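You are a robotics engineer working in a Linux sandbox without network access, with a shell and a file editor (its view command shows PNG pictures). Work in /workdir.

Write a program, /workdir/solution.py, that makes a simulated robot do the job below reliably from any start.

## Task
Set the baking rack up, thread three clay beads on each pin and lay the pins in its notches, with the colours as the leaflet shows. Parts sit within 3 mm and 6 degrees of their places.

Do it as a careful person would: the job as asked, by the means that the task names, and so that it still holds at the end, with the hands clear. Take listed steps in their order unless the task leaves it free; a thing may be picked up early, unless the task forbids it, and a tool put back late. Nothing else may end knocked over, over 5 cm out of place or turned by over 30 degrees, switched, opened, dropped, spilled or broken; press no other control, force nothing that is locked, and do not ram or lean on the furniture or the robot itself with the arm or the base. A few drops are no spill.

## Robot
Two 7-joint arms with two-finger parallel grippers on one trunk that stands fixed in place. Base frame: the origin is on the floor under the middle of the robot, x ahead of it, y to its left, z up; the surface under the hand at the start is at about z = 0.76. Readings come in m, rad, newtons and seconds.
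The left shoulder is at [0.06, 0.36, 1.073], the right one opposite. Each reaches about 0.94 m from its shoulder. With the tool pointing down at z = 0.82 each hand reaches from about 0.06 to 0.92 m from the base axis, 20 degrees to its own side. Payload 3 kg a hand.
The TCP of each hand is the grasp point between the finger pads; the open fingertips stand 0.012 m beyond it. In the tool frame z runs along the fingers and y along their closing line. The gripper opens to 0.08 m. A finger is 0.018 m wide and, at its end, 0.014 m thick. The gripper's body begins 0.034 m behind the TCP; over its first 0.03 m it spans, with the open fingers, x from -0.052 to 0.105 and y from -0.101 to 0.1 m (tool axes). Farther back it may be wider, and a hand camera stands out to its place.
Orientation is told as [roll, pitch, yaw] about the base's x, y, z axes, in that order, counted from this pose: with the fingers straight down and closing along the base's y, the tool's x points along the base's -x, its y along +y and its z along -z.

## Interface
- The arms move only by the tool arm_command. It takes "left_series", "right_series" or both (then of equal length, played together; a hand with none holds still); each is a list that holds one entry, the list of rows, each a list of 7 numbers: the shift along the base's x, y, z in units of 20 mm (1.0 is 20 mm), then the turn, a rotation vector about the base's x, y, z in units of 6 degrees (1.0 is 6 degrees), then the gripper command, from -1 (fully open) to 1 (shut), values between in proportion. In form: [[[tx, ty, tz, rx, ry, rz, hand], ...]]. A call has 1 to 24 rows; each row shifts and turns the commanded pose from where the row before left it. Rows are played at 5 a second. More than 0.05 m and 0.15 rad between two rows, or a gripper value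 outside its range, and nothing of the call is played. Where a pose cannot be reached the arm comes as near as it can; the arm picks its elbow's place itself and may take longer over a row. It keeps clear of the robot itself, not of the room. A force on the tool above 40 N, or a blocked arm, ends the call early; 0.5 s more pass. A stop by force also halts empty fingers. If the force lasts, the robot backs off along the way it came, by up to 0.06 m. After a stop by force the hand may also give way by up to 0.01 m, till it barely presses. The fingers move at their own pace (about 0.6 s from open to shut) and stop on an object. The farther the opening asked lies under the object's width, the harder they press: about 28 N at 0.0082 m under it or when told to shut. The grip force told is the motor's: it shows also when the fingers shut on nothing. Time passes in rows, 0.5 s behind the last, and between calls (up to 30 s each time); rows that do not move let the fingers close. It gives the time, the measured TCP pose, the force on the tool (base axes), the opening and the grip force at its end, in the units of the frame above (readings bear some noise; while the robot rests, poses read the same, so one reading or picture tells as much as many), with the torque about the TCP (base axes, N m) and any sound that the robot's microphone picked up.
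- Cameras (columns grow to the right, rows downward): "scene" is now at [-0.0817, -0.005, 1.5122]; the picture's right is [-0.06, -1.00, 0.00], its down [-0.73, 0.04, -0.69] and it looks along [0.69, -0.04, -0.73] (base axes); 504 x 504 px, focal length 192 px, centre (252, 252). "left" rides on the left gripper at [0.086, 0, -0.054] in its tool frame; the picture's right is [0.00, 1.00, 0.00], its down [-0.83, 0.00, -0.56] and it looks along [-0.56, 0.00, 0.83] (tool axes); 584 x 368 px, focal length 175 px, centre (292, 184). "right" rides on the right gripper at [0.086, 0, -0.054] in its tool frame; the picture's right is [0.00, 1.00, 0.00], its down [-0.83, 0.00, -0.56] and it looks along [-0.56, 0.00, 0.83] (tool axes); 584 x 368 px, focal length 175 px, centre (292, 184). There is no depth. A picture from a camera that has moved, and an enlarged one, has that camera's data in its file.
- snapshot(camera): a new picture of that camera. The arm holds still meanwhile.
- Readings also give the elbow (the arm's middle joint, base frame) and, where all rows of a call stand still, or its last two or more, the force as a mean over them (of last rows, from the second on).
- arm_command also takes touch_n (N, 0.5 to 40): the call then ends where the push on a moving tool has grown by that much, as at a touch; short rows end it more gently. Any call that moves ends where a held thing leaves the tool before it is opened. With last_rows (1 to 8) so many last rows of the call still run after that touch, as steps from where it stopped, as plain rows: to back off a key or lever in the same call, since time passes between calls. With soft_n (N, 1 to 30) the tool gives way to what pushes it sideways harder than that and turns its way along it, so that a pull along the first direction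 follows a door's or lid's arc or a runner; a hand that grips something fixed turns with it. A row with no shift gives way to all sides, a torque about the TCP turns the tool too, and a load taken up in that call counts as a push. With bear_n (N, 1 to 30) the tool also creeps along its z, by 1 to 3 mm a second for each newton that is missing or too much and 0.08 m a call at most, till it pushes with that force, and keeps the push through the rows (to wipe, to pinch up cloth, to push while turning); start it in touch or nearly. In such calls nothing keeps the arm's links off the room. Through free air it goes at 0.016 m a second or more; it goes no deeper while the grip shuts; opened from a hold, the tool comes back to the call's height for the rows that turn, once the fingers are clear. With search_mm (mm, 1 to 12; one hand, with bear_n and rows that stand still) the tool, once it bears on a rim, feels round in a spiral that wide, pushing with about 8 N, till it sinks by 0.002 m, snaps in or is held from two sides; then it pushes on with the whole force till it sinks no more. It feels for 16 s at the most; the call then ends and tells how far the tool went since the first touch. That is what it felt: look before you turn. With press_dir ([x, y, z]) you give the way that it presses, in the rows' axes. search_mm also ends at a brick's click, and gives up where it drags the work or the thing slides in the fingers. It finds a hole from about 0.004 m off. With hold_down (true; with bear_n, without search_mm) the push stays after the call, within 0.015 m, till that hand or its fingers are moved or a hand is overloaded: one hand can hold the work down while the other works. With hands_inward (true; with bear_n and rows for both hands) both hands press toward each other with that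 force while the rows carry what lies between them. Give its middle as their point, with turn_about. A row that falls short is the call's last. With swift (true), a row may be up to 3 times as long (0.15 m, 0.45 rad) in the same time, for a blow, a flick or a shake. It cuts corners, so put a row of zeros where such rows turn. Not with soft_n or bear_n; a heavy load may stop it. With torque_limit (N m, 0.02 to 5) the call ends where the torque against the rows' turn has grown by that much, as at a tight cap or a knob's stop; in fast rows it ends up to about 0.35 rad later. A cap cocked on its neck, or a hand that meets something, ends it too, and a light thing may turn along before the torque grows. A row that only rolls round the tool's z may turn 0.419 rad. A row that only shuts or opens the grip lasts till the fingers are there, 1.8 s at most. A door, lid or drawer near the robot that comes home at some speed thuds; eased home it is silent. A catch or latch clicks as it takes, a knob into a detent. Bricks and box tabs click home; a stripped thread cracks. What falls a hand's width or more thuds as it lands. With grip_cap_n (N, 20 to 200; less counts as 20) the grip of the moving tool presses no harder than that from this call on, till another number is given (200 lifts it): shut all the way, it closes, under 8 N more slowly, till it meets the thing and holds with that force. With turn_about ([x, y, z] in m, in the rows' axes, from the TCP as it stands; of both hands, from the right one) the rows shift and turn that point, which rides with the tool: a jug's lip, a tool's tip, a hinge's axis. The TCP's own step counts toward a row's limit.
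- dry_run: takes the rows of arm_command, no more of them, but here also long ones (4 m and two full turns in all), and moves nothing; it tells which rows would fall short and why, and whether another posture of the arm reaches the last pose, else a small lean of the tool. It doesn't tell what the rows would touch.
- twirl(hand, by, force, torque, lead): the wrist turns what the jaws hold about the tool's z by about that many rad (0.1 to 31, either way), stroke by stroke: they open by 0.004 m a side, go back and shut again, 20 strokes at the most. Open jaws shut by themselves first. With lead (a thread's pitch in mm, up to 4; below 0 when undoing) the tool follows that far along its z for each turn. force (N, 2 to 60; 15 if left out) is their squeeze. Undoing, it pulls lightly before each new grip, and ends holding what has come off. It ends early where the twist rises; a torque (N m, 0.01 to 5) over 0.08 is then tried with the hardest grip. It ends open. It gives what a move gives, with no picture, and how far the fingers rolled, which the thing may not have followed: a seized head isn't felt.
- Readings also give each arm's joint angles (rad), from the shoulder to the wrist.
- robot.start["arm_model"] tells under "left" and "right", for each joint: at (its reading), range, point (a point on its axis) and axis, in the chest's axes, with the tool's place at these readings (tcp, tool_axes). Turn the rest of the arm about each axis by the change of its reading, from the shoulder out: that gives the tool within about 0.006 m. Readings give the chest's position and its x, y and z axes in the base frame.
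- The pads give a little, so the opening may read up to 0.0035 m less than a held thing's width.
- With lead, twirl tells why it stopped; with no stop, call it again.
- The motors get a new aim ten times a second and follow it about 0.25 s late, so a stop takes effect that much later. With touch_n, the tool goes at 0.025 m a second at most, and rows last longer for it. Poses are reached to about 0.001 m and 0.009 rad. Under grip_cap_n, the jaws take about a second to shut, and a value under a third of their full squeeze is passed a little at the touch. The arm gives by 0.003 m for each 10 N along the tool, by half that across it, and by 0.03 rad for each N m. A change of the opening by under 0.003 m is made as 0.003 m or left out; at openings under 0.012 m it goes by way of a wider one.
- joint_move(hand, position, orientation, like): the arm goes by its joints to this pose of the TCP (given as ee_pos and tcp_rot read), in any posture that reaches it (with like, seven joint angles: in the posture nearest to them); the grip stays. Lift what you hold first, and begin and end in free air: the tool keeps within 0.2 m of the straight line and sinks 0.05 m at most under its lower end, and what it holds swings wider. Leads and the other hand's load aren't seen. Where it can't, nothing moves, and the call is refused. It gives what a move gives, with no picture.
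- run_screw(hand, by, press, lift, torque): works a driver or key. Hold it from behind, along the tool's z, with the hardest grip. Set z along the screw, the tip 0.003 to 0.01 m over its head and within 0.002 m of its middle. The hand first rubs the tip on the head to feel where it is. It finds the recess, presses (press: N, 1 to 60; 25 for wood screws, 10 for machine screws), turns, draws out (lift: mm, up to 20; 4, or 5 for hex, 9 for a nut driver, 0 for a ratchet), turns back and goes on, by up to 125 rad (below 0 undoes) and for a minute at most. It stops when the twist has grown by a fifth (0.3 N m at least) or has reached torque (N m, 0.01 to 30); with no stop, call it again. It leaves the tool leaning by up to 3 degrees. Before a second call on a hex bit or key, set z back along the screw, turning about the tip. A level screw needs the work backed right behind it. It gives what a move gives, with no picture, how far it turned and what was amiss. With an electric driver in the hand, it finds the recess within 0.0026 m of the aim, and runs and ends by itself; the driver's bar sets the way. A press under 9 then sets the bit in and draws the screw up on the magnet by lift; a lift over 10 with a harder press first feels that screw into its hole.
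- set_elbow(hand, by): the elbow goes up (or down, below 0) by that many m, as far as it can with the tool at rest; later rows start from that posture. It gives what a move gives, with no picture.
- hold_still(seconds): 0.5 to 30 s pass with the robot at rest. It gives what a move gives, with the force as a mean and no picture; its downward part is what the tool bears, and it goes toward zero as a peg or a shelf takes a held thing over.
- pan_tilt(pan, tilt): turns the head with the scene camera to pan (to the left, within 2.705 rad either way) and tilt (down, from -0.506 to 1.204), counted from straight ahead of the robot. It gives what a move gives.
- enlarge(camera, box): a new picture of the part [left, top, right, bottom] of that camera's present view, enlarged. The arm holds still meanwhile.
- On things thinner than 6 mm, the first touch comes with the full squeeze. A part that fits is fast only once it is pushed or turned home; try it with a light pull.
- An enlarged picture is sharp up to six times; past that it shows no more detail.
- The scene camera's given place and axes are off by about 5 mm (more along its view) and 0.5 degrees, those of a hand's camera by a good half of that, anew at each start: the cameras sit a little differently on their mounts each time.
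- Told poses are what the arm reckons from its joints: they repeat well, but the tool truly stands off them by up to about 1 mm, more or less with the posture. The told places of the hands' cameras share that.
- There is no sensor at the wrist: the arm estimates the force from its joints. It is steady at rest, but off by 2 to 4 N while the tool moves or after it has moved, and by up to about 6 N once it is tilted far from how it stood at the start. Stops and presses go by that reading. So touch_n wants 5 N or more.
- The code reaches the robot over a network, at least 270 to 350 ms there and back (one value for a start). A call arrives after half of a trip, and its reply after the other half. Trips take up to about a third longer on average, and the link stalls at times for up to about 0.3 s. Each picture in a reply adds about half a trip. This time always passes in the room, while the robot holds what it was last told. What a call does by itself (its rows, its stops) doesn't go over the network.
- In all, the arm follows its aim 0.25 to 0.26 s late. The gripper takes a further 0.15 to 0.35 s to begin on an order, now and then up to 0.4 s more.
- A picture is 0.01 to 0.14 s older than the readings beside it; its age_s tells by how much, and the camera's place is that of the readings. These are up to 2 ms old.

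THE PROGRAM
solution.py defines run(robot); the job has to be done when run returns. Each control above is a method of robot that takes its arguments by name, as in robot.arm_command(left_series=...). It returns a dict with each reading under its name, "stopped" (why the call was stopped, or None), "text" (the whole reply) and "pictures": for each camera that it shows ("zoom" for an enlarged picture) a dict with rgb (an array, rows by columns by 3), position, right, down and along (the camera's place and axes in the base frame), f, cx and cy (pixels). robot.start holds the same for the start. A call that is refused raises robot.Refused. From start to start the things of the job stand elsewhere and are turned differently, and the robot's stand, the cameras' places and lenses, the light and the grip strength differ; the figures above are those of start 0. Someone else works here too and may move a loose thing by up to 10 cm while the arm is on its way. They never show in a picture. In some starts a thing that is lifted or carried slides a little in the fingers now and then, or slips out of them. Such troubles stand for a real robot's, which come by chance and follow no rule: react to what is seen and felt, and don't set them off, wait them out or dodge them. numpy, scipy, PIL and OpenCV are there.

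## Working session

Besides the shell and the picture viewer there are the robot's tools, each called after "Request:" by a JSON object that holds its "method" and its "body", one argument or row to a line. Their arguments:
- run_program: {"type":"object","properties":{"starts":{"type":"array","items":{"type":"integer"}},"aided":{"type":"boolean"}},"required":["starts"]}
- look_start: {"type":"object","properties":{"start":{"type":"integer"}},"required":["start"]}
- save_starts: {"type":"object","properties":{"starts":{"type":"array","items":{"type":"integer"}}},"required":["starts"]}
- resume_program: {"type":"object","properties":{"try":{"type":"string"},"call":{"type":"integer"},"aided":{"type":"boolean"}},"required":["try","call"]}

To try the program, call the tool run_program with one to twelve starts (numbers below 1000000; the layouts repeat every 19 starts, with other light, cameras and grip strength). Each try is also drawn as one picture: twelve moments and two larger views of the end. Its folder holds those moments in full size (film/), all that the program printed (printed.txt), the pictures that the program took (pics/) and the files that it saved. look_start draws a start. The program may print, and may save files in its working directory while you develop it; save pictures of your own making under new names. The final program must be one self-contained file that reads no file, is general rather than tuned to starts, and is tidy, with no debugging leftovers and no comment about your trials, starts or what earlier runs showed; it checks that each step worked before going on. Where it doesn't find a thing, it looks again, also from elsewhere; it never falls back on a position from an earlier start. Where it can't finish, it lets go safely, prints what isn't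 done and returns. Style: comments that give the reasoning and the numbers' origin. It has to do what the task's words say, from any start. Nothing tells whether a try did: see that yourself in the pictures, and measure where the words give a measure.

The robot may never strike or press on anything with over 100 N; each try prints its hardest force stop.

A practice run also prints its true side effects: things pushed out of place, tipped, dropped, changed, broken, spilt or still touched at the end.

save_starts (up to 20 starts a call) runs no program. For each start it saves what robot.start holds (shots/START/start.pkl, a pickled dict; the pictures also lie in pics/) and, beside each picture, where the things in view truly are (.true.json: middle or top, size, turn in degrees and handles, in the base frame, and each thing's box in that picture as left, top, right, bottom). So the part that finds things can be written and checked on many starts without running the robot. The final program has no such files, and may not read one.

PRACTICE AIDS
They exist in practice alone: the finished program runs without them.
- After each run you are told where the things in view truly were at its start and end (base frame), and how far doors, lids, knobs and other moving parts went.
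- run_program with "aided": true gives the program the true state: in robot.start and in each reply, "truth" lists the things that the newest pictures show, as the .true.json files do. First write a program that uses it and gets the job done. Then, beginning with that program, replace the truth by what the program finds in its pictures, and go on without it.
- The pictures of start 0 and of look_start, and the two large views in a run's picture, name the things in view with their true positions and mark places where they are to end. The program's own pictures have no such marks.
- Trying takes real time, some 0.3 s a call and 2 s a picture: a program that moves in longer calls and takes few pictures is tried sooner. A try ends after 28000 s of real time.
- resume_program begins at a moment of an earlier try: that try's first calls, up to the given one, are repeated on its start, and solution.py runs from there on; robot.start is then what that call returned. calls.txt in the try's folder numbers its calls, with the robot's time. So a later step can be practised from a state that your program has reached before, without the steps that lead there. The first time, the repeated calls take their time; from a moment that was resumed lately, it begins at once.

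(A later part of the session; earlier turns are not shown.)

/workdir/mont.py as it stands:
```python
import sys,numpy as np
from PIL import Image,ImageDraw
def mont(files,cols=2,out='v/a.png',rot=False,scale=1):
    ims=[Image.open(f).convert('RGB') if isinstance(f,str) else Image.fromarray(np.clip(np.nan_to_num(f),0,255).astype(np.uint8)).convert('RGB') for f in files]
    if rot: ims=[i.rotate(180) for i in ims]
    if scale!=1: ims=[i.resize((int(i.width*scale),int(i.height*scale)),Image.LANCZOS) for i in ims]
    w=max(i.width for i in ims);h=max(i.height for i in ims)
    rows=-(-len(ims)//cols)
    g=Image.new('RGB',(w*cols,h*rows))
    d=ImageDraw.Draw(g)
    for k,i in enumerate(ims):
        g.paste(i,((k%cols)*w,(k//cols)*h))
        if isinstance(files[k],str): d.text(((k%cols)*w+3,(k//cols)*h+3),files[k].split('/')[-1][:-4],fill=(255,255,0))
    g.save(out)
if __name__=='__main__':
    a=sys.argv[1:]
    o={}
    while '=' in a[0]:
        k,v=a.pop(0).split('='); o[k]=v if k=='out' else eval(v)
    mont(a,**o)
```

```bash
cd /workdir; cat src/h_job.py
```

```text
# ---------------------------------------------------------------------------
# The job
# ---------------------------------------------------------------------------

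# How a hand takes a bead: the arm, its pose, its opening, and the tilt at which the bead's hole is upright.
Grasp = namedtuple("Grasp", "arm pose opening upright")
# Tilts before and after turning a part upright; the camera must not dip to the floor in either.
QUARTER_TURNS = (35, -55), (25, -65), (-15, 75)
REACHING_TILTS = vec(0, -15, 15, -30, 30, -45, 45) * DEG
# Where a side is tried, by about a slot's play: across (mm), along (mm) and turned (degrees).
SEATING_HOPS = (0, 0, 0), (0, 1.2, 0), (0, -1.2, 0), (0.8, 0, 0), (-0.8, 0, 0), (0, 0, 0.5), (0, 0, -0.5), (0, 3, 0), (0, -3, 0)
PUSH = 0
STANDING_HOPS = [(0.3 * k * (-1) ** k, 0, 0) for k in range(18)]


class Job(Bench):
    """Each step looks first, returns True if it sees its work done, and else works on it."""

    def __init__(self, robot):
        super().__init__(robot)
        self.opened_to = None       # set while the fingers are round a part
        self.taken_at = None        # the pose in which the hand has lifted a part
        self.ways_out = []          # ways to get rid of that part, the best first
        self.mounted, self.lifted, self.laid = set(), set(), set()

    def take(self, arm, pose, least, most, lower=0.0):
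        """Come down round a part with open fingers, and grip it; they may go lower to feel for the floor."""
        self.opened_to = arm.opening
        arm.settle(pose.at_height(arm.p[2]))
        if arm.feel(pose.moved(-lower * UP), step=4 * MM, touch=8):
            if arm.p[2] - pose.p[2] > 2 * MM:
                raise Trouble("the fingers met something on their way down")
            pose = pose.at_height(arm.p[2] + 1 * MM)
        arm.settle(pose)
        if not least < arm.grip(0.0) < most:
            raise Trouble(f"the fingers closed to {arm.width / MM:.1f} mm")

    def lift(self, name, points, radius, rise, put_back=None):
        """Draw a part straight up, slowly, since it may have to leave a slot or hole."""
        arm = self.active
        self.room.things.pop(name, None)
        self.load, self.taken_at = cubes((points - arm.p) @ arm.R, radius), arm.pose
        self.ways_out = [put_back] * bool(put_back) + [self.set_down, self.take_back]
        arm.move(arm.pose.moved(rise * UP), step=5 * MM)

    def let_go(self, opening=None):
        arm = self.active
        arm.grip(opening or self.opened_to)
        self.load = self.opened_to = None
        arm.move(arm.pose.moved(40 * MM * UP), step=15 * MM)

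    def set_down(self, useful=lambda pose: True):
        """Lower the held part onto a free spot of the mat, leaning as it did when it was taken."""
        arm, tilt = self.active, self.taken_at.tilt
        middles, corners = self.load.mean(2), box_points(self.load, 1)
        things = np.concatenate(list(self.room.things.values()))
        spots = self.board.at(sheet(vec(0.06, -0.04, MAT), vec(0.2, 0, 0), vec(0, 0.12, 0), 20 * MM)).reshape(-1, 3)

        def options():
            for spot in sorted(spots, key=lambda spot: np.linalg.norm(spot - self.board.origin)):
                for yaw in self.yaws(arm, spot, 45 * DEG, self.board.yaw):
                    pose = holding(middles.mean(0), spot, yaw, tilt)
                    pose = pose.at_height(spot[2] - (corners @ pose.R[2]).min())
                    points = pose.p + middles @ pose.R.T
                    # At least a finger's thickness stays free all round.
                    free = np.linalg.norm((points[:, None] - things[:, :3])[..., :2], axis=2).min()
                    if free > 25 * MM and np.ptp(np.r_[self.room.floor(points, 25 * MM), self.room.floor(points, -15 * MM)]) == 0:
                        rating = self.room.rate(arm, pose.moved(3 * MM * UP), self.opened_to)
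                        yield rating and rating * min(free / (45 * MM), 1) * useful(pose), pose

        pose = best(options())
        if pose is None:
            raise Trouble("there is no free spot on the mat")
        self.travel(arm, pose.moved(30 * MM * UP))
        arm.feel(pose.moved(-4 * MM * UP), step=3 * MM)

    def take_back(self):
        """Lower the held part onto the place from which it was taken."""
        self.travel(self.active, self.taken_at.moved(30 * MM * UP))
        self.active.feel(self.taken_at)

    def clear_hand(self):
        """After a step broke off: put down what the hand still holds, and come up."""
        if self.load is not None and self.active.holds and self.ways_out:
            self.ways_out.pop(0)()
        if self.opened_to:
            self.let_go()

    def note(self, trouble):
        print(f"Trying again: {trouble}.")
        dbg('TROUBLE', trouble, self.arms[0].readings['time_s'], self.room and self.active and self.board.local(self.active.p).round(3))
        if self.room and self.heading_for:
            self.room.mishaps.append(self.heading_for)

    def deliver(self, action):
        """Try to put the held part in its place, three times if the hand still holds it."""
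        for attempt in range(3):
            try:
                return action(attempt)
            except Trouble as trouble:
                if attempt == 2 or not self.active.holds:
                    raise
                self.note(trouble)
                self.active.move(self.active.pose.moved(20 * MM * UP), step=5 * MM)

    # --- Sides -------------------------------------------------------------

    def plan_side(self, side, plate):
        """The arm, its opening, its poses for taking a side by its faces and for seating it, and the seat; or None."""
        normal, lengthwise, up = plate.R.T
        # The closing fingers right a side that leans.
        if abs(normal[2]) > np.sin(30 * DEG):
            return None
        opening = 16 * MM + 50 * MM * abs(normal[2])
        name, near = ("side", side), [("side", 0), ("side", 1)]

        def rate(arm, pose, without=()):
            # Next to the sides there is never much room, so they do not count in the rating.
            return self.room.rate(arm, pose, opening, near) if self.room.gap([pose], opening, without) > 1.5 * MM else None

        def options(k):
            seat = self.base.at(SIDE_SEATS[k])
            # The hand is wider than the way to the pins, so it has to pass between two of them.
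            for tilt, along, arm in itertools.product(vec(0, -7, 7, -15, 15, -25, 25, 35, 45) * DEG,
                                                      vec(7.5, 0, -7.5, 20, -20, 32, -32, 52, -52) * MM,
                                                      self.by_preference()):
                for yaw in self.yaws(arm, plate.centre, np.pi, heading(normal) + np.pi / 2):
                    pitch = np.arctan2(up @ level(yaw), up[2])
                    forward = lengthwise * np.sign(lengthwise @ (np.cos(pitch) * level(yaw) - np.sin(pitch) * UP))
                    take = Pose(plate.centre + along * forward + 6 * MM * up, yaw, tilt + pitch)
                    rating = rate(arm, take) if abs(take.tilt) < 80 * DEG else None
                    for turned in sorted(self.yaws(arm, seat, np.pi, self.base.yaw + np.pi / 2) if rating else (),
                                         key=lambda turned: abs(turned - yaw)):
                        put = Pose(seat + along * level(turned) + 6 * MM * UP, turned, tilt)
                        # The farther from its middle a side is held, the more a slight turn moves its far end.
                        worth = (1 - 3 * abs(along)) * (1 - 0.02 * abs(turned - yaw))
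                        yield both(rating, rate(arm, put, [name]), worth), (arm, opening, take, put, k)

        # Where no grasp suits the slot by the pins, the other slot serves for changing the grasp.
        return best(options(side)) or (best(options(1)) if side == 0 else None)

    def mount_side(self, side):
        """Stand a side in its slot in the base."""
        self.find_base()
        plate = self.find_side(side)
        base, seat = self.base, self.base.at(SIDE_SEATS[side])
        if np.linalg.norm(plate.centre - seat) < TOLERANCE and abs(plate.R[2, 1]) < 1.5 * DEG and is_upright(plate):
            self.mounted.add(side)
            return True
        plan = self.plan_side(side, plate)
        if plan is None:
            return self.raise_side(side, plate)
        arm, arm.opening, take, put, k = plan
        dbg('side', side, k, arm.name, round(take.tilt / DEG), round(put.tilt / DEG), (self.base.local(put.p) / MM).round())
        self.travel(arm, take.moved(40 * MM * UP))
        self.take(arm, take, 2.5 * MM, 7 * MM)
        put = put.moved(put.R @ (take.R.T @ (arm.p - take.p) * vec(1, 0, 1)))
        take = take._replace(p=arm.p)
        # Between the fingers it stands square.
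        points = plate_points(plate, 20 * MM)
        points -= np.outer((points - arm.p) @ arm.R[:, 1], arm.R[:, 1])

        def put_back():
            self.travel(arm, take.moved(45 * MM * UP))
            self.insert_side(take, take.R[:, 1], SEATING_HOPS)

        def seat_it(attempt):
            # If it has slid along in the fingers, the slot lies a little aside.
            aside = (0, 5, -5)[attempt] * MM * base.R[:, 1]
            self.insert_side(self.hover(base, put.moved(aside), 55 * MM), put.R[:, 1], SEATING_HOPS)

        self.lift(("side", side), points, 5 * MM, 35 * MM, put_back if self.in_slot(side, plate) else None)
        self.deliver(seat_it)
        self.enter_side(side, Plate(self.base.at(SIDE_SEATS[k]), self.base.R))
        self.let_go()

    def insert_side(self, put, across, hops):
        """Feel a held side into a slot, which is only 1.5 mm wider."""
        arm = self.active
        # Setting it down beside the slot levels it, and tells how far it hangs below the fingers.
        beside = put.moved(8 * MM * across)
        arm.move(beside.at_height(arm.p[2]), beside.moved(30 * MM * UP), step=10 * MM)
        if not arm.feel(beside.moved(-3 * MM * UP), touch=8):
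            raise Trouble("the side does not come down beside its slot")
        rim = arm.p[2]
        # It is tried by hops, since circling under pressure would drag the loose base along.
        for aside, along, swing in hops:
            aim = Pose(Frame(put.p, heading(across)).at(aside * MM, along * MM, 0), put.yaw + swing * DEG, put.tilt)
            arm.move(arm.pose.at_height(rim + 4 * MM), step=5 * MM)
            arm.settle(aim.at_height(rim + 4 * MM))
            arm.feel(aim.at_height(rim - SLOT_DEPTH - 1 * MM), touch=8)
            dbg('  insert rim', round((rim - put.p[2]) / MM, 1), (self.base.R.T @ (arm.p - put.p) / MM).round(1), arm.force)
            # Caught in the slot's mouth, it stops up to 3 mm under the rim.
            if arm.p[2] < rim - 3.5 * MM:
                return
        raise Trouble("the side does not go into its slot")

    # --- A side that has fallen --------------------------------------------

    def edge_grasps(self, side, plate, tilts=REACHING_TILTS):
        """Rated ways to take a side from above across its width, however it leans, as (arm, opening, pose)."""
        name, lengthwise = ("side", side), plate.R[:, 1]
        half_width, half_height = np.abs(np.array([level(heading(lengthwise) + np.pi / 2), UP]) @ plate.R * (1, 0, 1)) @ SIDE_HALF
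        opening, points = 2 * half_width + 14 * MM, plate_points(plate, 8 * MM)
        # Unless it stands on edge, the fingers are to hold its lower edge as well.
        lowest = half_height * (half_width > 8 * MM)
        # The fingers are a little wider than a notch, but hold best between two.
        for tilt, along, arm in itertools.product(tilts, vec(20, -20, 54, -54, 10, -10, 30, -30, 46, -46) * MM, self.by_preference()):
            point = plate.centre + along * lengthwise
            for yaw in self.yaws(arm, point, np.pi, heading(lengthwise)):
                pose = self.room.skim(Pose(point, yaw, tilt), opening)
                # The heights seen are good to 2 mm.
                under = point[2] - lowest - pose.p[2] + finger_drop(tilt)
                pose = pose.moved(max(under - 5 * MM, 0) * UP)
                x, _, z = ((points - pose.p) @ pose.R).T
                meets_palm = ((np.abs(x) < 25 * MM) & (z < -29 * MM)).any()
                if under > -4.5 * MM and not meets_palm and self.room.is_alone(pose, opening, name):
                    yield self.room.rate(arm, pose, opening, [name]), (arm, opening, pose)

    def plan_standing(self, side, plate):
        """The grasp, the pose that stands a side on end in a slot, and how it stands then; or None."""
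        slope = np.arccos(min(abs(plate.R[2, 0]), 1))
        # One that leans turns between the closing fingers, and so cannot be aimed at a slot.
        if 10 * DEG < slope < 80 * DEG:
            return None
        facing = np.pi / 2 * (slope > 45 * DEG)
        onward = {}

        def options():
            for tilt, upright in np.array(QUARTER_TURNS) * DEG:
                for rating, (arm, opening, take) in self.edge_grasps(side, plate, [tilt]):
                    # The half that is held has to be the one that goes up.
                    if rating is None or ((take.p - plate.centre) @ level(take.yaw) > 0) != (upright < tilt):
                        continue
                    centre, R = take.R.T @ (plate.centre - take.p), take.R.T @ plate.R
                    for k, slot in enumerate(self.free_slots(side)):
                        frame = self.frame_of(slot)
                        middle = slot + (SIDE_HALF[1] - SIDE_HALF[2]) * UP
                        for yaw in self.yaws(arm, slot, np.pi, frame.yaw + facing):
                            put = holding(centre, middle, yaw, upright + wrap(-np.arctan2(R[0, 1], R[2, 1]) - upright, np.pi))
                            standing, fit = Plate(middle, put.R @ R), self.room.rate(arm, put, opening, [("side", side)])
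                            key = k, standing.R[:, 2] @ frame.R[:, 1] > 0
                            if fit is not None and key not in onward:
                                onward[key] = self.plan_side(side, standing) is not None
                            yield both(rating, fit, onward.get(key, 0)), (arm, opening, take, put, standing)

        return best(options())

    def raise_side(self, side, plate):
        """Bring a fallen side a step nearer to where it can be taken by its faces.

        The hand is too wide to get a finger under it.  So it is taken by its
        edges and stood on end in a slot; before that it may have to be laid
        flat in the open, and before that to be pushed out of a gap.
        """
        plan = self.plan_standing(side, plate)
        grasp = plan[:3] if plan else best(self.edge_grasps(side, plate))
        if grasp is None:
            return self.slide_side(side, plate)
        arm, arm.opening, take = grasp
        dbg('edge grasp', arm.name, round(take.tilt / DEG), plan and (round(plan[3].tilt / DEG), (self.board.local(plan[4].centre) / MM).round()))
< truncated lines 264-441 >
... self.plan_bead(bead, centre, axis)
        if grasp is None:
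            return self.shift_bead(bead, centre, axis)
        arm, pin = grasp.arm, bead.pin
        dbg(bead.name, arm.name, 'tilt', round(grasp.pose.tilt / DEG), 'open', grasp.opening)
        held, axis = self.pick_bead(bead, grasp, centre, axis)
        bead.lifted = True

        def slip_on(_):
            nonlocal held, axis
            self.measure_pin(pin)
            held, axis = self.bead_in_hand(bead, held, axis)
            tilt = grasp.upright + wrap(-np.arctan2(axis[0], axis[2]) - grasp.upright, np.pi)
            goal = best(self.threadings(arm, pin, held, tilt))
            if goal is None:
                raise Trouble(f"the hand cannot hold {bead.name} over its pin")
            self.travel(arm, goal.moved(36 * MM * UP))
            arm.settle(goal.moved(22 * MM * UP))
            touched = arm.feel(goal)
            dbg('  thread tilt', round(tilt / DEG), 'touched', touched, ((arm.p - goal.p) / MM).round(1), arm.force)
            # From 9 mm on, the tip is through the hole's funnel.
            if arm.p[2] - goal.p[2] > 8 * MM:
                raise Trouble(f"{bead.name} does not go onto its pin")

        self.deliver(slip_on)
        self.let_go(34 * MM)

    def is_threaded(self, bead):
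        middle, axis, _ = self.pins[bead.pin]
        place = middle + STACKED[bead.place] * axis
        along_block = self.board.yaw + np.pi / 2
        for attempt in range(3):
            self.view(place, 0.17, (45, 35), step=15 * DEG, unlike=[along_block] + [self.active.pose.yaw] * attempt)
            view = self.look(place, 20 * MM)
            found = fit_bead(view, bead.colour, [(place, axis)], np.diag([2, 2, 1.5]) * MM, 3 * DEG)
            if found and np.linalg.norm(found[0] - place) < 5 * MM and has_colour(view, found[0], bead.colour, self.colours):
                bead.threaded = True
                self.enter_pin(bead.pin, Skewer(middle, axis, STACKED[:bead.place + 1]))
                return True
        return False

    def shift_bead(self, bead, centre, axis):
        """Move a bead from a cramped place to a free spot on the mat."""
        grasp = best(self.grasps(bead, centre, axis, any_way=True))
        if grasp is None:
            raise Trouble(f"no hand can get at {bead.name}")
        dbg('shift', bead.name, grasp.arm.name, round(grasp.pose.tilt / DEG), grasp.opening)
        arm = grasp.arm
        held, _ = self.pick_bead(bead, grasp, centre, axis)
        self.set_down()
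        self.enter_bead(bead, arm.p + arm.R @ held)
        self.let_go(34 * MM)

    # --- Pins --------------------------------------------------------------

    def in_notches(self, pin, shift=0.0):
        return self.base.at(shift, NOTCHES[pin], NOTCH_HEIGHT)

    def plan_pin(self, pin):
        """The arm, and its poses for taking a pin by its tip and for laying it."""
        opening, name = 18 * MM, ("pin", pin)
        middle, axis, _ = self.pins[pin]
        # The grasp point is so near the tip that the fingers stay outside the rack.
        reach = PIN_LENGTH / 2 - 5.5 * MM
        point, goal = middle + reach * axis, self.in_notches(pin, reach + 0.5 * MM)
        rack = [name, ("side", 1)]

        # With the camera on the collar's side it sees the held pin well; the other way round is for need.
        stances = (0, 45, 1), (0, 35, 1), (0, 55, 0.95), (0, 25, 0.9), (0, 15, 0.8), (180, -15, 0.6), (180, -25, 0.6)

        def options():
            for (about, tilt, worth), arm in itertools.product(stances, self.by_preference()):
                about, tilt = about * DEG, tilt * DEG
                puts = (Pose(goal, yaw, tilt) for yaw in self.yaws(arm, goal, 2 * np.pi, self.base.yaw + about))
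                put = best((self.room.rate(arm, pose, opening, rack), pose) for pose in puts)
                ways = (15 * DEG, self.board.yaw) if axis[2] > 0.99 else (2 * np.pi, heading(axis) + about)
                for yaw in self.yaws(arm, point, *ways) if put else ():
                    take = Pose(point, yaw, tilt + wrap(about - np.arctan2(axis[2], axis @ level(yaw))))
                    rating = both(*(self.room.rate(arm, pose, opening, rack) for pose in (take, put)))
                    yield rating and rating * worth, (arm, take, put)

        choice = best(options())
        if choice is None:
            raise Trouble(f"no hand can carry the {PIN_NAMES[pin]} pin to the rack")
        choice[0].opening = opening
        return choice

    def pin_in_hand(self, pin, held):
        """Measure a held pin anew, since it may have slid out a little or sagged; all in tool axes."""
        arm = self.active
        view = self.look(arm.p + skewer_balls(held)[:, :3] @ arm.R.T, 15 * MM)
        sideways = np.cross(held.axis, vec(0, 1, 0))
        turns = (arm.R @ turn(vec(0, sag, 0)) @ turn(swing * sideways)
                 for sag in vec(0, -7, -14, 7) * DEG for swing in vec(0, 1.5, -1.5) * DEG)
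        guesses = [Skewer(arm.p + R @ (held.middle - out * held.axis), R @ held.axis, held.beads)
                   for R in turns for out in vec(0, 5, 10) * MM]
        seen = fit_skewer(view, self.colours[pin], guesses, vec(3 * MM, 1.5 * MM, 3 * MM, 1.5 * DEG, 4 * DEG, 0.5 * MM))
        if seen is None:
            raise Trouble(f"the {PIN_NAMES[pin]} pin is not to be seen in the hand")
        dbg('  pin in hand', ((arm.R.T @ (seen.middle - arm.p) - held.middle) / MM).round(1), ((arm.R.T @ seen.axis - held.axis) / DEG).round(1))
        return Skewer(arm.R.T @ (seen.middle - arm.p), arm.R.T @ seen.axis, seen.beads)

    def stand_pin(self, pin, held):
        """Put a held pin into its hole in the block."""
        arm, hole = self.active, self.board.at(PIN_FEET[pin])

        def pose(yaw, foot):
            return holding(held.middle - PIN_LENGTH / 2 * held.axis, foot, yaw, -np.arctan2(-held.axis[0], -held.axis[2]))

        yaw = best((self.room.rate(arm, pose(yaw, hole), 18 * MM, [("pin", pin)]), (yaw,))
                   for yaw in self.yaws(arm, hole, 15 * DEG, self.board.yaw))
        if yaw is None:
            raise Trouble(f"the hand cannot stand the {PIN_NAMES[pin]} pin in the block")
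        yaw, = yaw
        self.travel(arm, pose(yaw, hole + 45 * MM * UP))
        held = self.pin_in_hand(pin, held)
        depth = PIN_BLOCK[2] - PIN_FEET[pin, 2]
        # The pointed foot finds the hole from 1.6 mm off, so these tries cover 6 mm all round.
        for aside in [2.5 * MM * ring * level(2 * np.pi * k / n) for ring, n in enumerate((1, 6, 12)) for k in range(n)]:
            arm.settle(pose(yaw, hole + aside + (depth + 6 * MM) * UP))
            arm.feel(pose(yaw, hole + aside))
            dbg('  stand', ((arm.p - pose(yaw, hole).p) / MM).round(1))
            if arm.p[2] < pose(yaw, hole).p[2] + depth / 2:
                return self.enter_pin(pin, Skewer(hole + PIN_LENGTH / 2 * UP, UP, STACKED[:len(held.beads)]))
            arm.move(arm.pose.moved(6 * MM * UP), step=3 * MM)
        raise Trouble(f"the {PIN_NAMES[pin]} pin does not go into its hole")

    def carry_pin(self, pin):
        """Take a threaded pin by its tip, turn it level and lay it in its notches."""
        arm, take, put = self.plan_pin(pin)
        dbg('pin', pin, arm.name, round(take.tilt / DEG))
        base, (middle, axis, beads) = self.base, self.pins[pin]
        self.travel(arm, take.moved(35 * MM * UP))
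        self.take(arm, take, 2 * MM, 7 * MM)
        held = Skewer(arm.R.T @ (middle - arm.p), arm.R.T @ axis, beads)
        self.lifted.add(pin)

        def lay_it(_):
            nonlocal held
            self.hover(base, put, 35 * MM)
            held = self.pin_in_hand(pin, held)
            axis = arm.R @ held.axis
            yaw = arm.pose.yaw + wrap(self.base.yaw - heading(axis))
            tilt = arm.pose.tilt + np.arctan(axis[2] / (axis @ level(arm.pose.yaw)))

            def pose(shift, rise):
                return holding(held.middle, self.in_notches(pin, shift) + rise * UP, yaw, tilt)

            # It goes down 3 mm to the right, where collar and beads have equal room, and slides home at the bottom.
            arm.settle(pose(3 * MM, 22 * MM))
            touched = arm.feel(pose(3 * MM, 1.5 * MM))
            if arm.p[2] > pose(3 * MM, 6 * MM).p[2]:
                raise Trouble(f"the {PIN_NAMES[pin]} pin does not go into its notches")
            arm.resync()
            arm.feel(pose(-0.2 * MM, 0.5 * MM), step=1 * MM)
            dbg('  lay touched', touched, (self.base.R.T @ (arm.p - pose(0.3 * MM, 0.5 * MM).p) / MM).round(1), arm.force)

        self.lift(("pin", pin), skewer_balls(self.pins[pin])[:, :3], BEAD_RADIUS, 40 * MM, lambda: self.stand_pin(pin, held))
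        self.deliver(lay_it)
        self.enter_pin(pin, Skewer(self.in_notches(pin), self.base.R[:, 0], STACKED))
        self.let_go()

    def measure_laid(self, pin):
        """A pin that lies in its notches with the right beads on it, in the base's frame; or None."""
        # Seen aslant from the front or the back, a pin that rides high stands out as well.
        for slants in (30, 20), (10, 40):
            self.view(self.in_notches(pin), 0.16, slants, self.base.yaw + np.pi / 2, np.pi)
            if not self.see_base():
                self.find_base()
                continue
            base = self.base
            view = self.look([self.in_notches(pin, way * PIN_LENGTH / 2) for way in (-1, 1)], 15 * MM)
            guesses = [Skewer(base.at(shift, NOTCHES[pin], NOTCH_HEIGHT), base.R[:, 0], STACKED + slide)
                       for shift in vec(0, 4, -4) * MM for slide in vec(0, 3.5, 7) * MM]
            seen = fit_skewer(view, self.colours[pin], guesses, vec(2 * MM, 1.5 * MM, 1 * MM, 1.5 * DEG, 1.5 * DEG, 2 * MM))
            if seen and all(has_colour(view, seen.middle + along * seen.axis, colour, self.colours)
                            for along, colour in zip(seen.beads, self.colours[pin])):
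                self.enter_pin(pin, seen)
                seen = Skewer(base.local(seen.middle), seen.axis @ base.R, seen.beads)
                dbg('  laid', pin, ((seen.middle - vec(0, NOTCHES[pin], NOTCH_HEIGHT)) / MM).round(1), (seen.axis[1:] / DEG).round(1), ((seen.middle[0] + seen.beads - BEAD_PLACES) / MM).round(1))
                return seen
        return None

    def slide_beads(self, pin, place, shift):
        """Slide a bead along its pin; it pushes those in its way."""
        # Between the beads of two pins there are 18 mm, which leaves a finger 2 mm on either side.
        opening, rack = 26 * MM, [("pin", k) for k in range(3)] + [("side", 0), ("side", 1)]
        middle, axis, beads = self.pins[pin]
        centre = middle + beads[place] * axis - BEAD_SAG * UP
        # Toward the middle of the rack the fingers keep farther from the sides.
        point = centre + 7 * MM * UP + (1 - place) * 2 * MM * axis
        poses = ((arm, Pose(point, yaw, tilt * DEG)) for tilt in (0, 10, -10) for arm in self.by_preference()
                 for yaw in self.yaws(arm, centre, np.pi, self.base.yaw))
        choice = best((self.room.rate(arm, pose, opening, rack), (arm, pose)) for arm, pose in poses)
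        if choice is None:
            raise Trouble(f"no hand can get at the beads of the {PIN_NAMES[pin]} pin")
        arm, pose = choice
        arm.opening = opening
        self.travel(arm, pose.moved(45 * MM * UP))
        found = fit_bead(self.look(centre, 20 * MM), self.colours[pin, place], [(centre, axis)], np.diag([2, 2, 0.7]) * MM, 2 * DEG)
        dbg('  slide', place, round(shift / MM, 1), arm.name, found and (self.base.R.T @ (found[0] - centre) / MM).round(1))
        self.take(arm, pose.moved((found[0] - centre) * vec(1, 1, 0)) if found else pose, 17 * MM, 26 * MM)
        start = arm.p
        touched = arm.feel(arm.pose.moved(shift * axis), step=1 * MM, touch=8)
        dbg('  slid', touched, (self.base.R.T @ (arm.p - start) / MM).round(1), arm.force)
        self.let_go()

    def lay(self, pin):
        """Lay a threaded pin in its notches, with its beads where the leaflet draws them."""
        self.laid.discard(pin)
        seen = self.measure_laid(pin) if pin in self.lifted else None
        if seen is None:
            self.find_base()
            self.measure_pin(pin)
            return self.carry_pin(pin)
        # The limits leave room within the tolerance for the play in slots and notches.
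        off = seen.middle - vec(0, NOTCHES[pin], NOTCH_HEIGHT)
        if abs(off[0]) > 1.8 * MM or np.linalg.norm(off) > TOLERANCE or seen.axis[0] < np.cos(3 * DEG):
            return self.carry_pin(pin)
        # The beads came down against the collar, and the leaflet has them up to 4 mm from there.
        short = BEAD_PLACES - seen.beads - off[0] / 2
        if np.abs(short).max() + abs(off[0]) / 2 < 2.1 * MM:
            self.laid.add(pin)
            return True
        way = np.sign(short[np.abs(short).argmax()])
        stray = np.flatnonzero(way * short > 0.8 * MM)
        self.slide_beads(pin, stray[0 if way > 0 else -1], short[stray].mean())

    # --- All of it ---------------------------------------------------------

    def insist(self, step, *arguments):
        """Repeat a step until it sees its work done."""
        if self.room:
            self.room.mishaps.clear()
        for _ in range(14):
            try:
                self.clear_hand()
                if step(*arguments):
                    return
            except (Trouble, self.robot.Refused) as trouble:
                self.note(trouble)
        raise Trouble("a step keeps failing")

    def do(self):
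        for step in self.calibrate, self.find_kit, self.read_colours, self.survey:
            self.insist(step)
        for side in range(2):
            self.insist(self.mount_side, side)
        for bead in self.beads:
            self.insist(self.thread, bead)
        # Work on one pin may disturb the others, so the first two are looked at again.
        for pin in 0, 1, 2, 0, 1:
            self.insist(self.lay, pin)

    def withdraw(self):
        """Leave the work with empty hands."""
        if self.active:
            self.park(self.active)
        return True

    def undone(self):
        yield from (f"side {side + 1} is not in the base" for side in range(2) if side not in self.mounted)
        if not self.beads:
            yield "no bead is threaded"
        yield from (f"{bead.name} is not threaded" for bead in self.beads if not bead.threaded)
        yield from (f"the {name} pin is not laid" for pin, name in enumerate(PIN_NAMES) if pin not in self.laid)


def run(robot):
    job = Job(robot)
    for part in job.do, lambda: job.insist(job.withdraw):
        try:
            part()
        except Trouble as trouble:
            print(f"Giving up: {trouble}.")
    undone = list(job.undone())
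    print(f"Not done: {'; '.join(undone)}." if undone else "The rack is set up and all three pins lie in it.")
```

```bash
cd /workdir; sed -n 262,445p src/h_job.py
```

```text
        arm, arm.opening, take = grasp
        dbg('edge grasp', arm.name, round(take.tilt / DEG), plan and (round(plan[3].tilt / DEG), (self.board.local(plan[4].centre) / MM).round()))
        self.travel(arm, take.moved(40 * MM * UP))
        self.take(arm, take, 2.5 * MM, 52 * MM, lower=3 * MM)
        centre, R = arm.R.T @ (plate.centre - arm.p), arm.R.T @ plate.R
        self.lift(("side", side), plate_points(plate, 20 * MM), 5 * MM, 25 * MM)
        if plan:
            put, standing = plan[3:]
            self.travel(arm, put.moved(45 * MM * UP))
            self.insert_side(put, self.frame_of(standing.centre).R[:, 0], STANDING_HOPS)
            self.enter_side(side, standing)
        else:
            def flat(pose):
                return Plate((pose.p + pose.R @ centre) * (1, 1, 0) + (self.board.origin[2] + MAT + SIDE_HALF[0]) * UP,
                             np.c_[UP, level(pose.yaw), np.cross(UP, level(pose.yaw))])

            self.set_down(lambda pose: any(rating for rating, _ in self.edge_grasps(side, flat(pose), [QUARTER_TURNS[0][0] * DEG])))
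            self.enter_side(side, Plate(arm.p + arm.R @ centre, arm.R @ R))
        self.let_go()

    def slide_side(self, side, plate):
        """Slide a side along its length until the fingers find room beside it."""
        name, opening = ("side", side), 4 * MM
        lengthwise = level(heading(plate.R[:, 1]))
        points = plate_points(plate, 10 * MM)
        others = np.concatenate([things for other, things in self.room.things.items() if other != name])
        sunk = max((self.room.floor(points, 0.0) - points[:, 2]).max(), 0)

        def options():
            for way in lengthwise, -lengthwise:
                for shift in np.arange(20, 160, 10) * MM:
                    moved, there = Plate(plate.centre + shift * way, plate.R), points + shift * way
                    near = np.linalg.norm(there[:, None] - others[:, :3], axis=2).min(0) < others[:, 3]
                    # A bead in the way is pushed along; anything else ends the way, as does the board's edge.
                    if ((self.room.floor(there, -2 * MM) - there[:, 2]).max() > sunk + 3 * MM or (others[near, 3] < BEAD_RADIUS).any()
                            or not within(BOARD, self.board.local(moved.centre), -30 * MM)):
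                        break
                    if self.plan_side(side, moved) or best(self.edge_grasps(side, moved)):
                        yield from tracks(way, shift + 10 * MM)
                        break

        def tracks(way, shift):
            ahead, across = plate.R[:, 1] * np.sign(plate.R[:, 1] @ way), plate.R[:, 2]
            # The fingertips start 5 mm clear of its rear end; where that is out of reach, they drag it by its face.
            contacts = [(-SIDE_HALF[1] * ahead - 22 * MM * way + aside * across, False, 1 - 5 * abs(aside))
                        for aside in vec(0, 10, -10, 20, -20) * MM] * PUSH
            contacts += [(along * ahead, True, 0.6) for along in vec(20, 50, -20, -50) * MM if abs(plate.R[2, 0]) > np.cos(35 * DEG)]
            for (contact, drag, worth), tilt, arm in itertools.product(contacts, REACHING_TILTS, self.by_preference()):
                start = plate.centre + contact
                for yaw in self.yaws(arm, start, np.pi / 4, heading(way)):
                    track = [Pose(start + gone * way, yaw, tilt) for gone in np.linspace(0, shift + 5 * MM, 12)]
                    # They pass over the highest floor on their way.
                    z = max(self.room.skim(pose, opening).p[2] for pose in track) - finger_drop(tilt)
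                    z = max(z, start[2] + (SIDE_HALF[0] if drag else -8 * MM))
                    track = [pose.at_height(z + finger_drop(tilt)) for pose in track]
                    if z < start[2] + (5 * MM if drag else 1.5 * MM) and self.room.gap(track, opening, [name]) > 3 * MM:
                        ratings = (self.room.rate(arm, pose, opening, [name]) for pose in (track[0], track[-1]))
                        yield both(*ratings, worth - 2 * shift), (arm, track[0], track[-1], drag)

        choice = best(options())
        if choice is None:
            raise Trouble("no hand can get at the fallen side")
        arm, first, last, drag = choice
        dbg('drag' if drag else 'push', arm.name, round(first.tilt / DEG), (self.board.R.T @ (last.p - first.p) / MM).round())
        arm.opening = opening
        self.travel(arm, first.moved(40 * MM * UP))
        self.opened_to = opening
        arm.settle(first.moved(40 * MM * UP))
        arm.feel(first.moved(-4 * MM * drag * UP), step=4 * MM, touch=8)
        arm.resync()
        way = unit(last.p - first.p)
        if drag:
            arm.play(arm.path([last.at_height(arm.p[2])], 4 * MM), bear_n=7, press_dir=(-UP).tolist())
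            arm.resync()
        else:
            arm.feel(last.at_height(arm.p[2]), step=4 * MM, touch=12)
            arm.move(arm.pose.moved(-5 * MM * way), step=3 * MM)
        dbg('  slid', (self.board.R.T @ (arm.p - last.p) / MM).round(1), arm.force)
        self.enter_side(side, Plate(plate.centre + ((arm.p - first.p) @ way) * way, plate.R))
        self.let_go()

    # --- Beads -------------------------------------------------------------

    def grasps(self, bead, centre, axis, any_way=False):
        """Rated ways to take a loose bead; any_way gives up on being able to thread it from the grasp."""
        lying = axis[2] < 0.5 and not any_way
        # A lying bead is taken with the tool leaning along its hole, and then turned by a right angle.
        tilts = QUARTER_TURNS if lying else [(t, t) for t in (0, -8, 8, -16, 16, 28, 40)]
        # The opening, and how far the fingers stand ahead of the bead and aside of it.
        stances = [(40, 0, 0), (30, 0, 0), (30, 4, 0), (30, -4, 0)]
        if any_way:
            # Where the hand has no room over the bead, one of the closing fingers sweeps it along.
            stances += [(30 + 2 * abs(aside), ahead, aside) for aside in (12, -12, 24, -24) for ahead in (0, 4, -4)]
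        for (tilt, upright), arm in itertools.product(np.array(tilts) * DEG, self.by_preference()):
            # The lowest corner of a fingertip stays 2.5 mm off the floor.
            height = self.room.floor(centre, 0.0) + 2.5 * MM + finger_drop(tilt)
            yaws = self.yaws(arm, centre, np.pi, heading(axis)) if lying else self.yaws(arm, centre, 15 * DEG, self.board.yaw)
            for (opening, ahead, aside), yaw in itertools.product(np.array(stances) * MM, yaws):
                pose = Pose(Frame(centre, yaw).at(ahead, aside, 0), yaw, tilt).at_height(height)
                if self.room.gap([pose], 2 * BEAD_RADIUS, [bead]) > 0:
                    yield self.room.rate(arm, pose, opening, [bead]), Grasp(arm, pose, opening, upright)

    def tip(self, pin):
        return self.pins[pin].middle + PIN_LENGTH / 2 * self.pins[pin].axis

    def measure_pin(self, pin):
        """Find how a pin leans in its hole.  Each look tells its place across the view, so it takes two."""
        foot, beads = self.board.at(PIN_FEET[pin]), self.pins[pin].beads
        top = foot + PIN_LENGTH * UP
        bare = min(PIN_LENGTH - COLLAR_TOP - len(beads) * BEAD_LENGTH - 12 * MM, 45 * MM)
        views, yaws = [], []
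        for _ in range(4):
            self.view(top - bare / 2 * UP, 0.13, (45, 35, 55), step=15 * DEG, unlike=yaws[-2:])
            yaws.append(self.active.pose.yaw)
            views.append(self.look([top, top - bare * UP], 12 * MM))
            tip = fit_standing_pin(views, foot, bare) if len(views) > 1 else None
            if tip is not None:
                axis = unit(tip - foot)
                self.enter_pin(pin, Skewer(tip - PIN_LENGTH / 2 * axis, axis, beads))
                return
        raise Trouble(f"the {PIN_NAMES[pin]} pin is not to be seen in the block")

    def threadings(self, arm, pin, held, tilt):
        """Rated poses in which a held bead is well down on a pin."""
        target = self.tip(pin) - 7 * MM * UP
        for yaw in self.yaws(arm, target, 15 * DEG, self.board.yaw):
            pose = holding(held, target, yaw, tilt)
            yield self.room.rate(arm, pose, 34 * MM, [("pin", pin)], least=4 * MM), pose

    def plan_bead(self, bead, centre, axis):
        """The best grasp from which the same hand can thread the bead, or None."""
        onward = {}

        def options():
            for rating, grasp in self.grasps(bead, centre, axis):
                key = grasp.arm, grasp.upright
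                if rating is not None and key not in onward:
                    held = grasp.pose.R.T @ (centre - grasp.pose.p)
                    pose = best(self.threadings(grasp.arm, bead.pin, held, grasp.upright))
                    onward[key] = pose and self.room.rate(grasp.arm, pose, 34 * MM, [("pin", bead.pin)])
                yield both(rating, onward.get(key)), grasp

        return best(options())

    def pick_bead(self, bead, grasp, centre, axis):
        """Take a bead.  Returns its centre and axis in tool axes."""
        arm, pose = grasp.arm, grasp.pose
        arm.opening = grasp.opening
        self.travel(arm, pose.moved(45 * MM * UP))
        found = self.measure_bead(bead, centre, 8 * MM)
        if found is None or abs(found[1] @ axis) < np.cos(15 * DEG):
            raise Trouble(f"{bead.name} is no longer as it was")
        swing = 0.0 if axis[2] > 0.5 else wrap(heading(found[1]) - heading(axis), np.pi)
        self.take(arm, Pose(pose.p + (found[0] - centre) * vec(1, 1, 0), pose.yaw + swing, pose.tilt), 17 * MM, 26 * MM)
        held = (arm.R.T @ (found[0] - arm.p)) * vec(1, 0, 1), arm.R.T @ found[1]
        self.lift(bead, found[0], BEAD_RADIUS, 25 * MM, self.take_back)
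        return held

    def bead_in_hand(self, bead, centre, axis):
        """Measure a held bead anew, since it may have slid or turned; all in tool axes."""
        arm = self.active
        view = self.look(arm.p + arm.R @ centre, 20 * MM)
        # Seen along its hole a bead is all but a ball, so then the hole is taken to point as it did.
        end_on = abs(unit(centre - CAMERA_MOUNT) @ axis) > np.cos(35 * DEG)
        swings, sway = ((0,), 0.01 * DEG) if end_on else ((0, 25, -25), 10 * DEG)
        guesses = [(arm.p + arm.R @ (centre + vec(x, 0, z) * MM), arm.R @ turn(vec(0, swing * DEG, 0)) @ axis)
                   for swing in swings for x in (0, 5, -5) for z in (0, 5, -5)]
        found = fit_bead(view, bead.colour, guesses, np.diag([2, 0.6, 2]) * MM @ arm.R.T, sway, held=True)
        if found is None:
            raise Trouble(f"{bead.name} is not to be seen between the fingers")
        dbg('  in hand', ((arm.R.T @ (found[0] - arm.p) - centre) / MM).round(1), ((arm.R.T @ found[1] - axis) / DEG).round(1))
        return arm.R.T @ (found[0] - arm.p), arm.R.T @ found[1]

    def thread(self, bead):
        """Put a bead on its pin, which stands in the block."""
        if bead.lifted and self.is_threaded(bead):
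            return True
        bead.lifted = False
        centre, axis = self.find_bead(bead)
        grasp = self.plan_bead(bead, centre, axis)
        if grasp is None:
            return self.shift_bead(bead, centre, axis)
        arm, pin = grasp.arm, bead.pin
        dbg(bead.name, arm.name, 'tilt', round(grasp.pose.tilt / DEG), 'open', grasp.opening)
```

```bash
cd /workdir; cat dev.py; cat t_truth.py; cat t_stop.py; cat x_drop.py; cat lg.sh; ls runs/033; ls runs/033/* | head -30
```

```text
import json,glob,pickle,time,sys,os
from PIL import Image
for f in sorted(glob.glob('/workdir/src/[0a-y]_*.py')): exec(compile(open(f).read(),f,'exec'))
from mont import mont
from pic import load
np.set_printoptions(suppress=True,linewidth=170)
def V(f): return View.of(load(f))
def draw(view,edges,met=None,k=1):
    im=cv2.resize(np.clip(view.rgb,0,255).astype(np.uint8),None,fx=k,fy=k,interpolation=cv2.INTER_CUBIC)
    for i,e in enumerate(edges):
        px=e.pixels if hasattr(e,'pixels') else e
        for j,p in enumerate(px):
            c=(0,255,0) if met is None or met[i][j] else (255,0,255)
            x,y=np.floor(p*k).astype(int)
            if 0<=x<im.shape[1] and 0<=y<im.shape[0]: im[y:y+1+(k>1),x:x+1+(k>1)]=c
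    return im
def replay(run):
    """list of (call index, name, kw, reply with pictures loaded) for the calls with pictures"""
    f=glob.glob(run+'/**/log.pkl',recursive=True)[0]; log=pickle.load(open(f,'rb'))
    files=sorted(glob.glob(run+'/pics/*.json')); files=[x for x in files if not x.endswith('true.json') and '/000_' not in x]
    files.sort(key=lambda x:int(os.path.basename(x).split('_')[0]))
    k=0; out=[]; rd={}
    for i,(n,kw,r) in enumerate(log):
        rd.update(r); r=dict(rd); 
        if i==0:
            for c,p in r['pictures'].items(): p['file']=run+'/pics/000_'+c+'.png'
        else:
            for c,p in r['pictures'].items():
                p['file']=files[k][:-5]+'.png'; k+=1
        out.append((i,n,kw,r))
    assert k==len(files),(k,len(files))
    return out
def rgb(p): return np.array(Image.open(p['file']).convert('RGB'))
def tool(r,h): return np.array(r[h+'_ee_pos']),Rotation.from_euler('xyz',r[h+'_tcp_rot']).as_matrix()@TOOL_DOWN
def views(run):
    """(call no, eye name, View placed as the program does, truth) of all enlarges; the first two calibrate"""
    L=replay(run); st=L[0][3]; out=[]
    class A: pass
    eyes={}
    for i,n,kw,r in L:
        if n!='enlarge' or kw['camera']=='scene': continue
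        h=kw['camera']; pic=dict(r['pictures']['zoom']); pic['rgb']=rgb(pic)
        if h not in eyes or not eyes[h].ok:
            a=A(); a.name=h; a.robot=A(); a.robot.start={'pictures':{h:dict(st['pictures'][h],rgb=np.zeros((368,584,3)))}}
            eyes[h]=e=Eye(a); a.p,a.R=tool(r,h); a.width=r[h+'_gripper_width']
            a.robot.enlarge=lambda **k:{'pictures':{'zoom':pic}}; e.ok=e.calibrate()
        e=eyes[h]; e.arm.p,e.arm.R=tool(r,h)
        v=e.placed(View.of(pic)); out.append(namedtuple('Shot','i hand view truth p R width file told')(i,h,v,r.get('truth',[]),e.arm.p,e.arm.R,r[h+'_gripper_width'],pic['file'],pic['position']))
    return out
def true_board(s):
    from tab import things,frame
    c,R,yaw=frame(things(s%19)); return Frame(vec(*c,.783),yaw*DEG)
import sys,pickle,numpy as np
run,name,a,b=sys.argv[1],sys.argv[2],float(sys.argv[3]),float(sys.argv[4])
log=pickle.load(open(run+'/log.pkl','rb')); last=None
for i,(n,kw,r) in enumerate(log):
    if 'time_s' in r and a<r['time_s']<b:
        k=[(t['centre'],t['tilt']) for t in r.get('truth',[]) if name in t['name']]
        print(i,r['time_s'],n[:7],k if k!=last else '', (r.get('stopped') or '')[:60]); last=k
from dev import *
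run=sys.argv[1]; st=int(run.split('start')[1]); B=true_board(st); a,b=map(float,sys.argv[2:4])
log=pickle.load(open(run+'/log.pkl','rb'))
for i,(n,kw,r) in enumerate(log):
    if n=='arm_command' and a<r['time_s']<b:
        h='left' if 'left_series' in kw else 'right'; p,R=tool(r,h)
        print(i,r['time_s'],h[0],(B.local(p)/MM).round(1),(B.R.T@R[:,2]).round(2),r[h+'_gripper_width'],np.round(B.R.T@r[h+'_wrist_force'],1),len(kw[h+'_series'][0]),(r['stopped'] or '')[:70])
def run(robot):
    job = Job(robot)
    rng = np.random.default_rng(int(abs(robot.start['pictures']['scene']['position'][0])*1e6))
    for step in job.calibrate, job.find_kit, job.read_colours, job.survey:
        job.insist(step)
    hover = job.hover
    note = job.note
    def quiet(t):
        dbg("TROUBLE", t, job.active.readings["time_s"])
        job.room.mishaps.append(job.heading_for); quiet.n = quiet.n + 1 if "no hand" in str(t) else 0
        if quiet.n > 1 or job.active.readings["time_s"] > 1500: raise SystemError("stuck")
    job.note = quiet; quiet.n = 0
    def drop(base, pose, rise):
        job.hover = hover
        arm = job.active
        poses = arm.path(job.room.route(arm, pose.moved(rise * UP), job.load), 40 * MM) + [pose.moved(rise * UP)] * 2
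        k = rng.integers(1, len(poses) - 2)
        rows = np.array(arm.rows(poses[:k + 3])[arm.name + '_series'][0]); rows[k:, 6] = 0.5
        arm.readings.update(robot.arm_command(**{arm.name + '_series': [rows[:24].tolist()]}))
        arm.opening = 20 * MM; arm.resync()
        arm.move(arm.pose.moved(40 * MM * UP))
        dbg('DROP', k, len(poses), 'call', len(robot.log))
        arm.grip(0.0)
    def truth():
        dbg('TRUTH', [((job.board.local(np.array(t['centre'])) / MM).round().tolist(), t['tilt']) for t in job.active.readings['truth'] if 'side' in t['name']])
    for side in range(2):
        job.hover = drop
        try: job.insist(job.mount_side, side)
        except (Trouble, SystemError) as t:
            print('FAILED', side, t); break
        finally: truth()
        print('mounted', side, job.active.readings['time_s'])
    job.insist(job.withdraw)
#!/bin/sh
# lg.sh RUN N starts...
r=$1; n=$2; shift 2
for s in "$@"; do echo "== $s"; grep -v -E "bead fit|pin fit|side fit|base fit|untwist|  in hand|thread tilt|  dry|shape|board fit|leaflet|  base |  miss|skewer fit" runs/${r}_start$s/dbg.txt | cut -c1-190 | head -$n; donels: cannot access 'runs/033': No such file or directory
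ls: cannot access 'runs/033/*': No such file or directory
```

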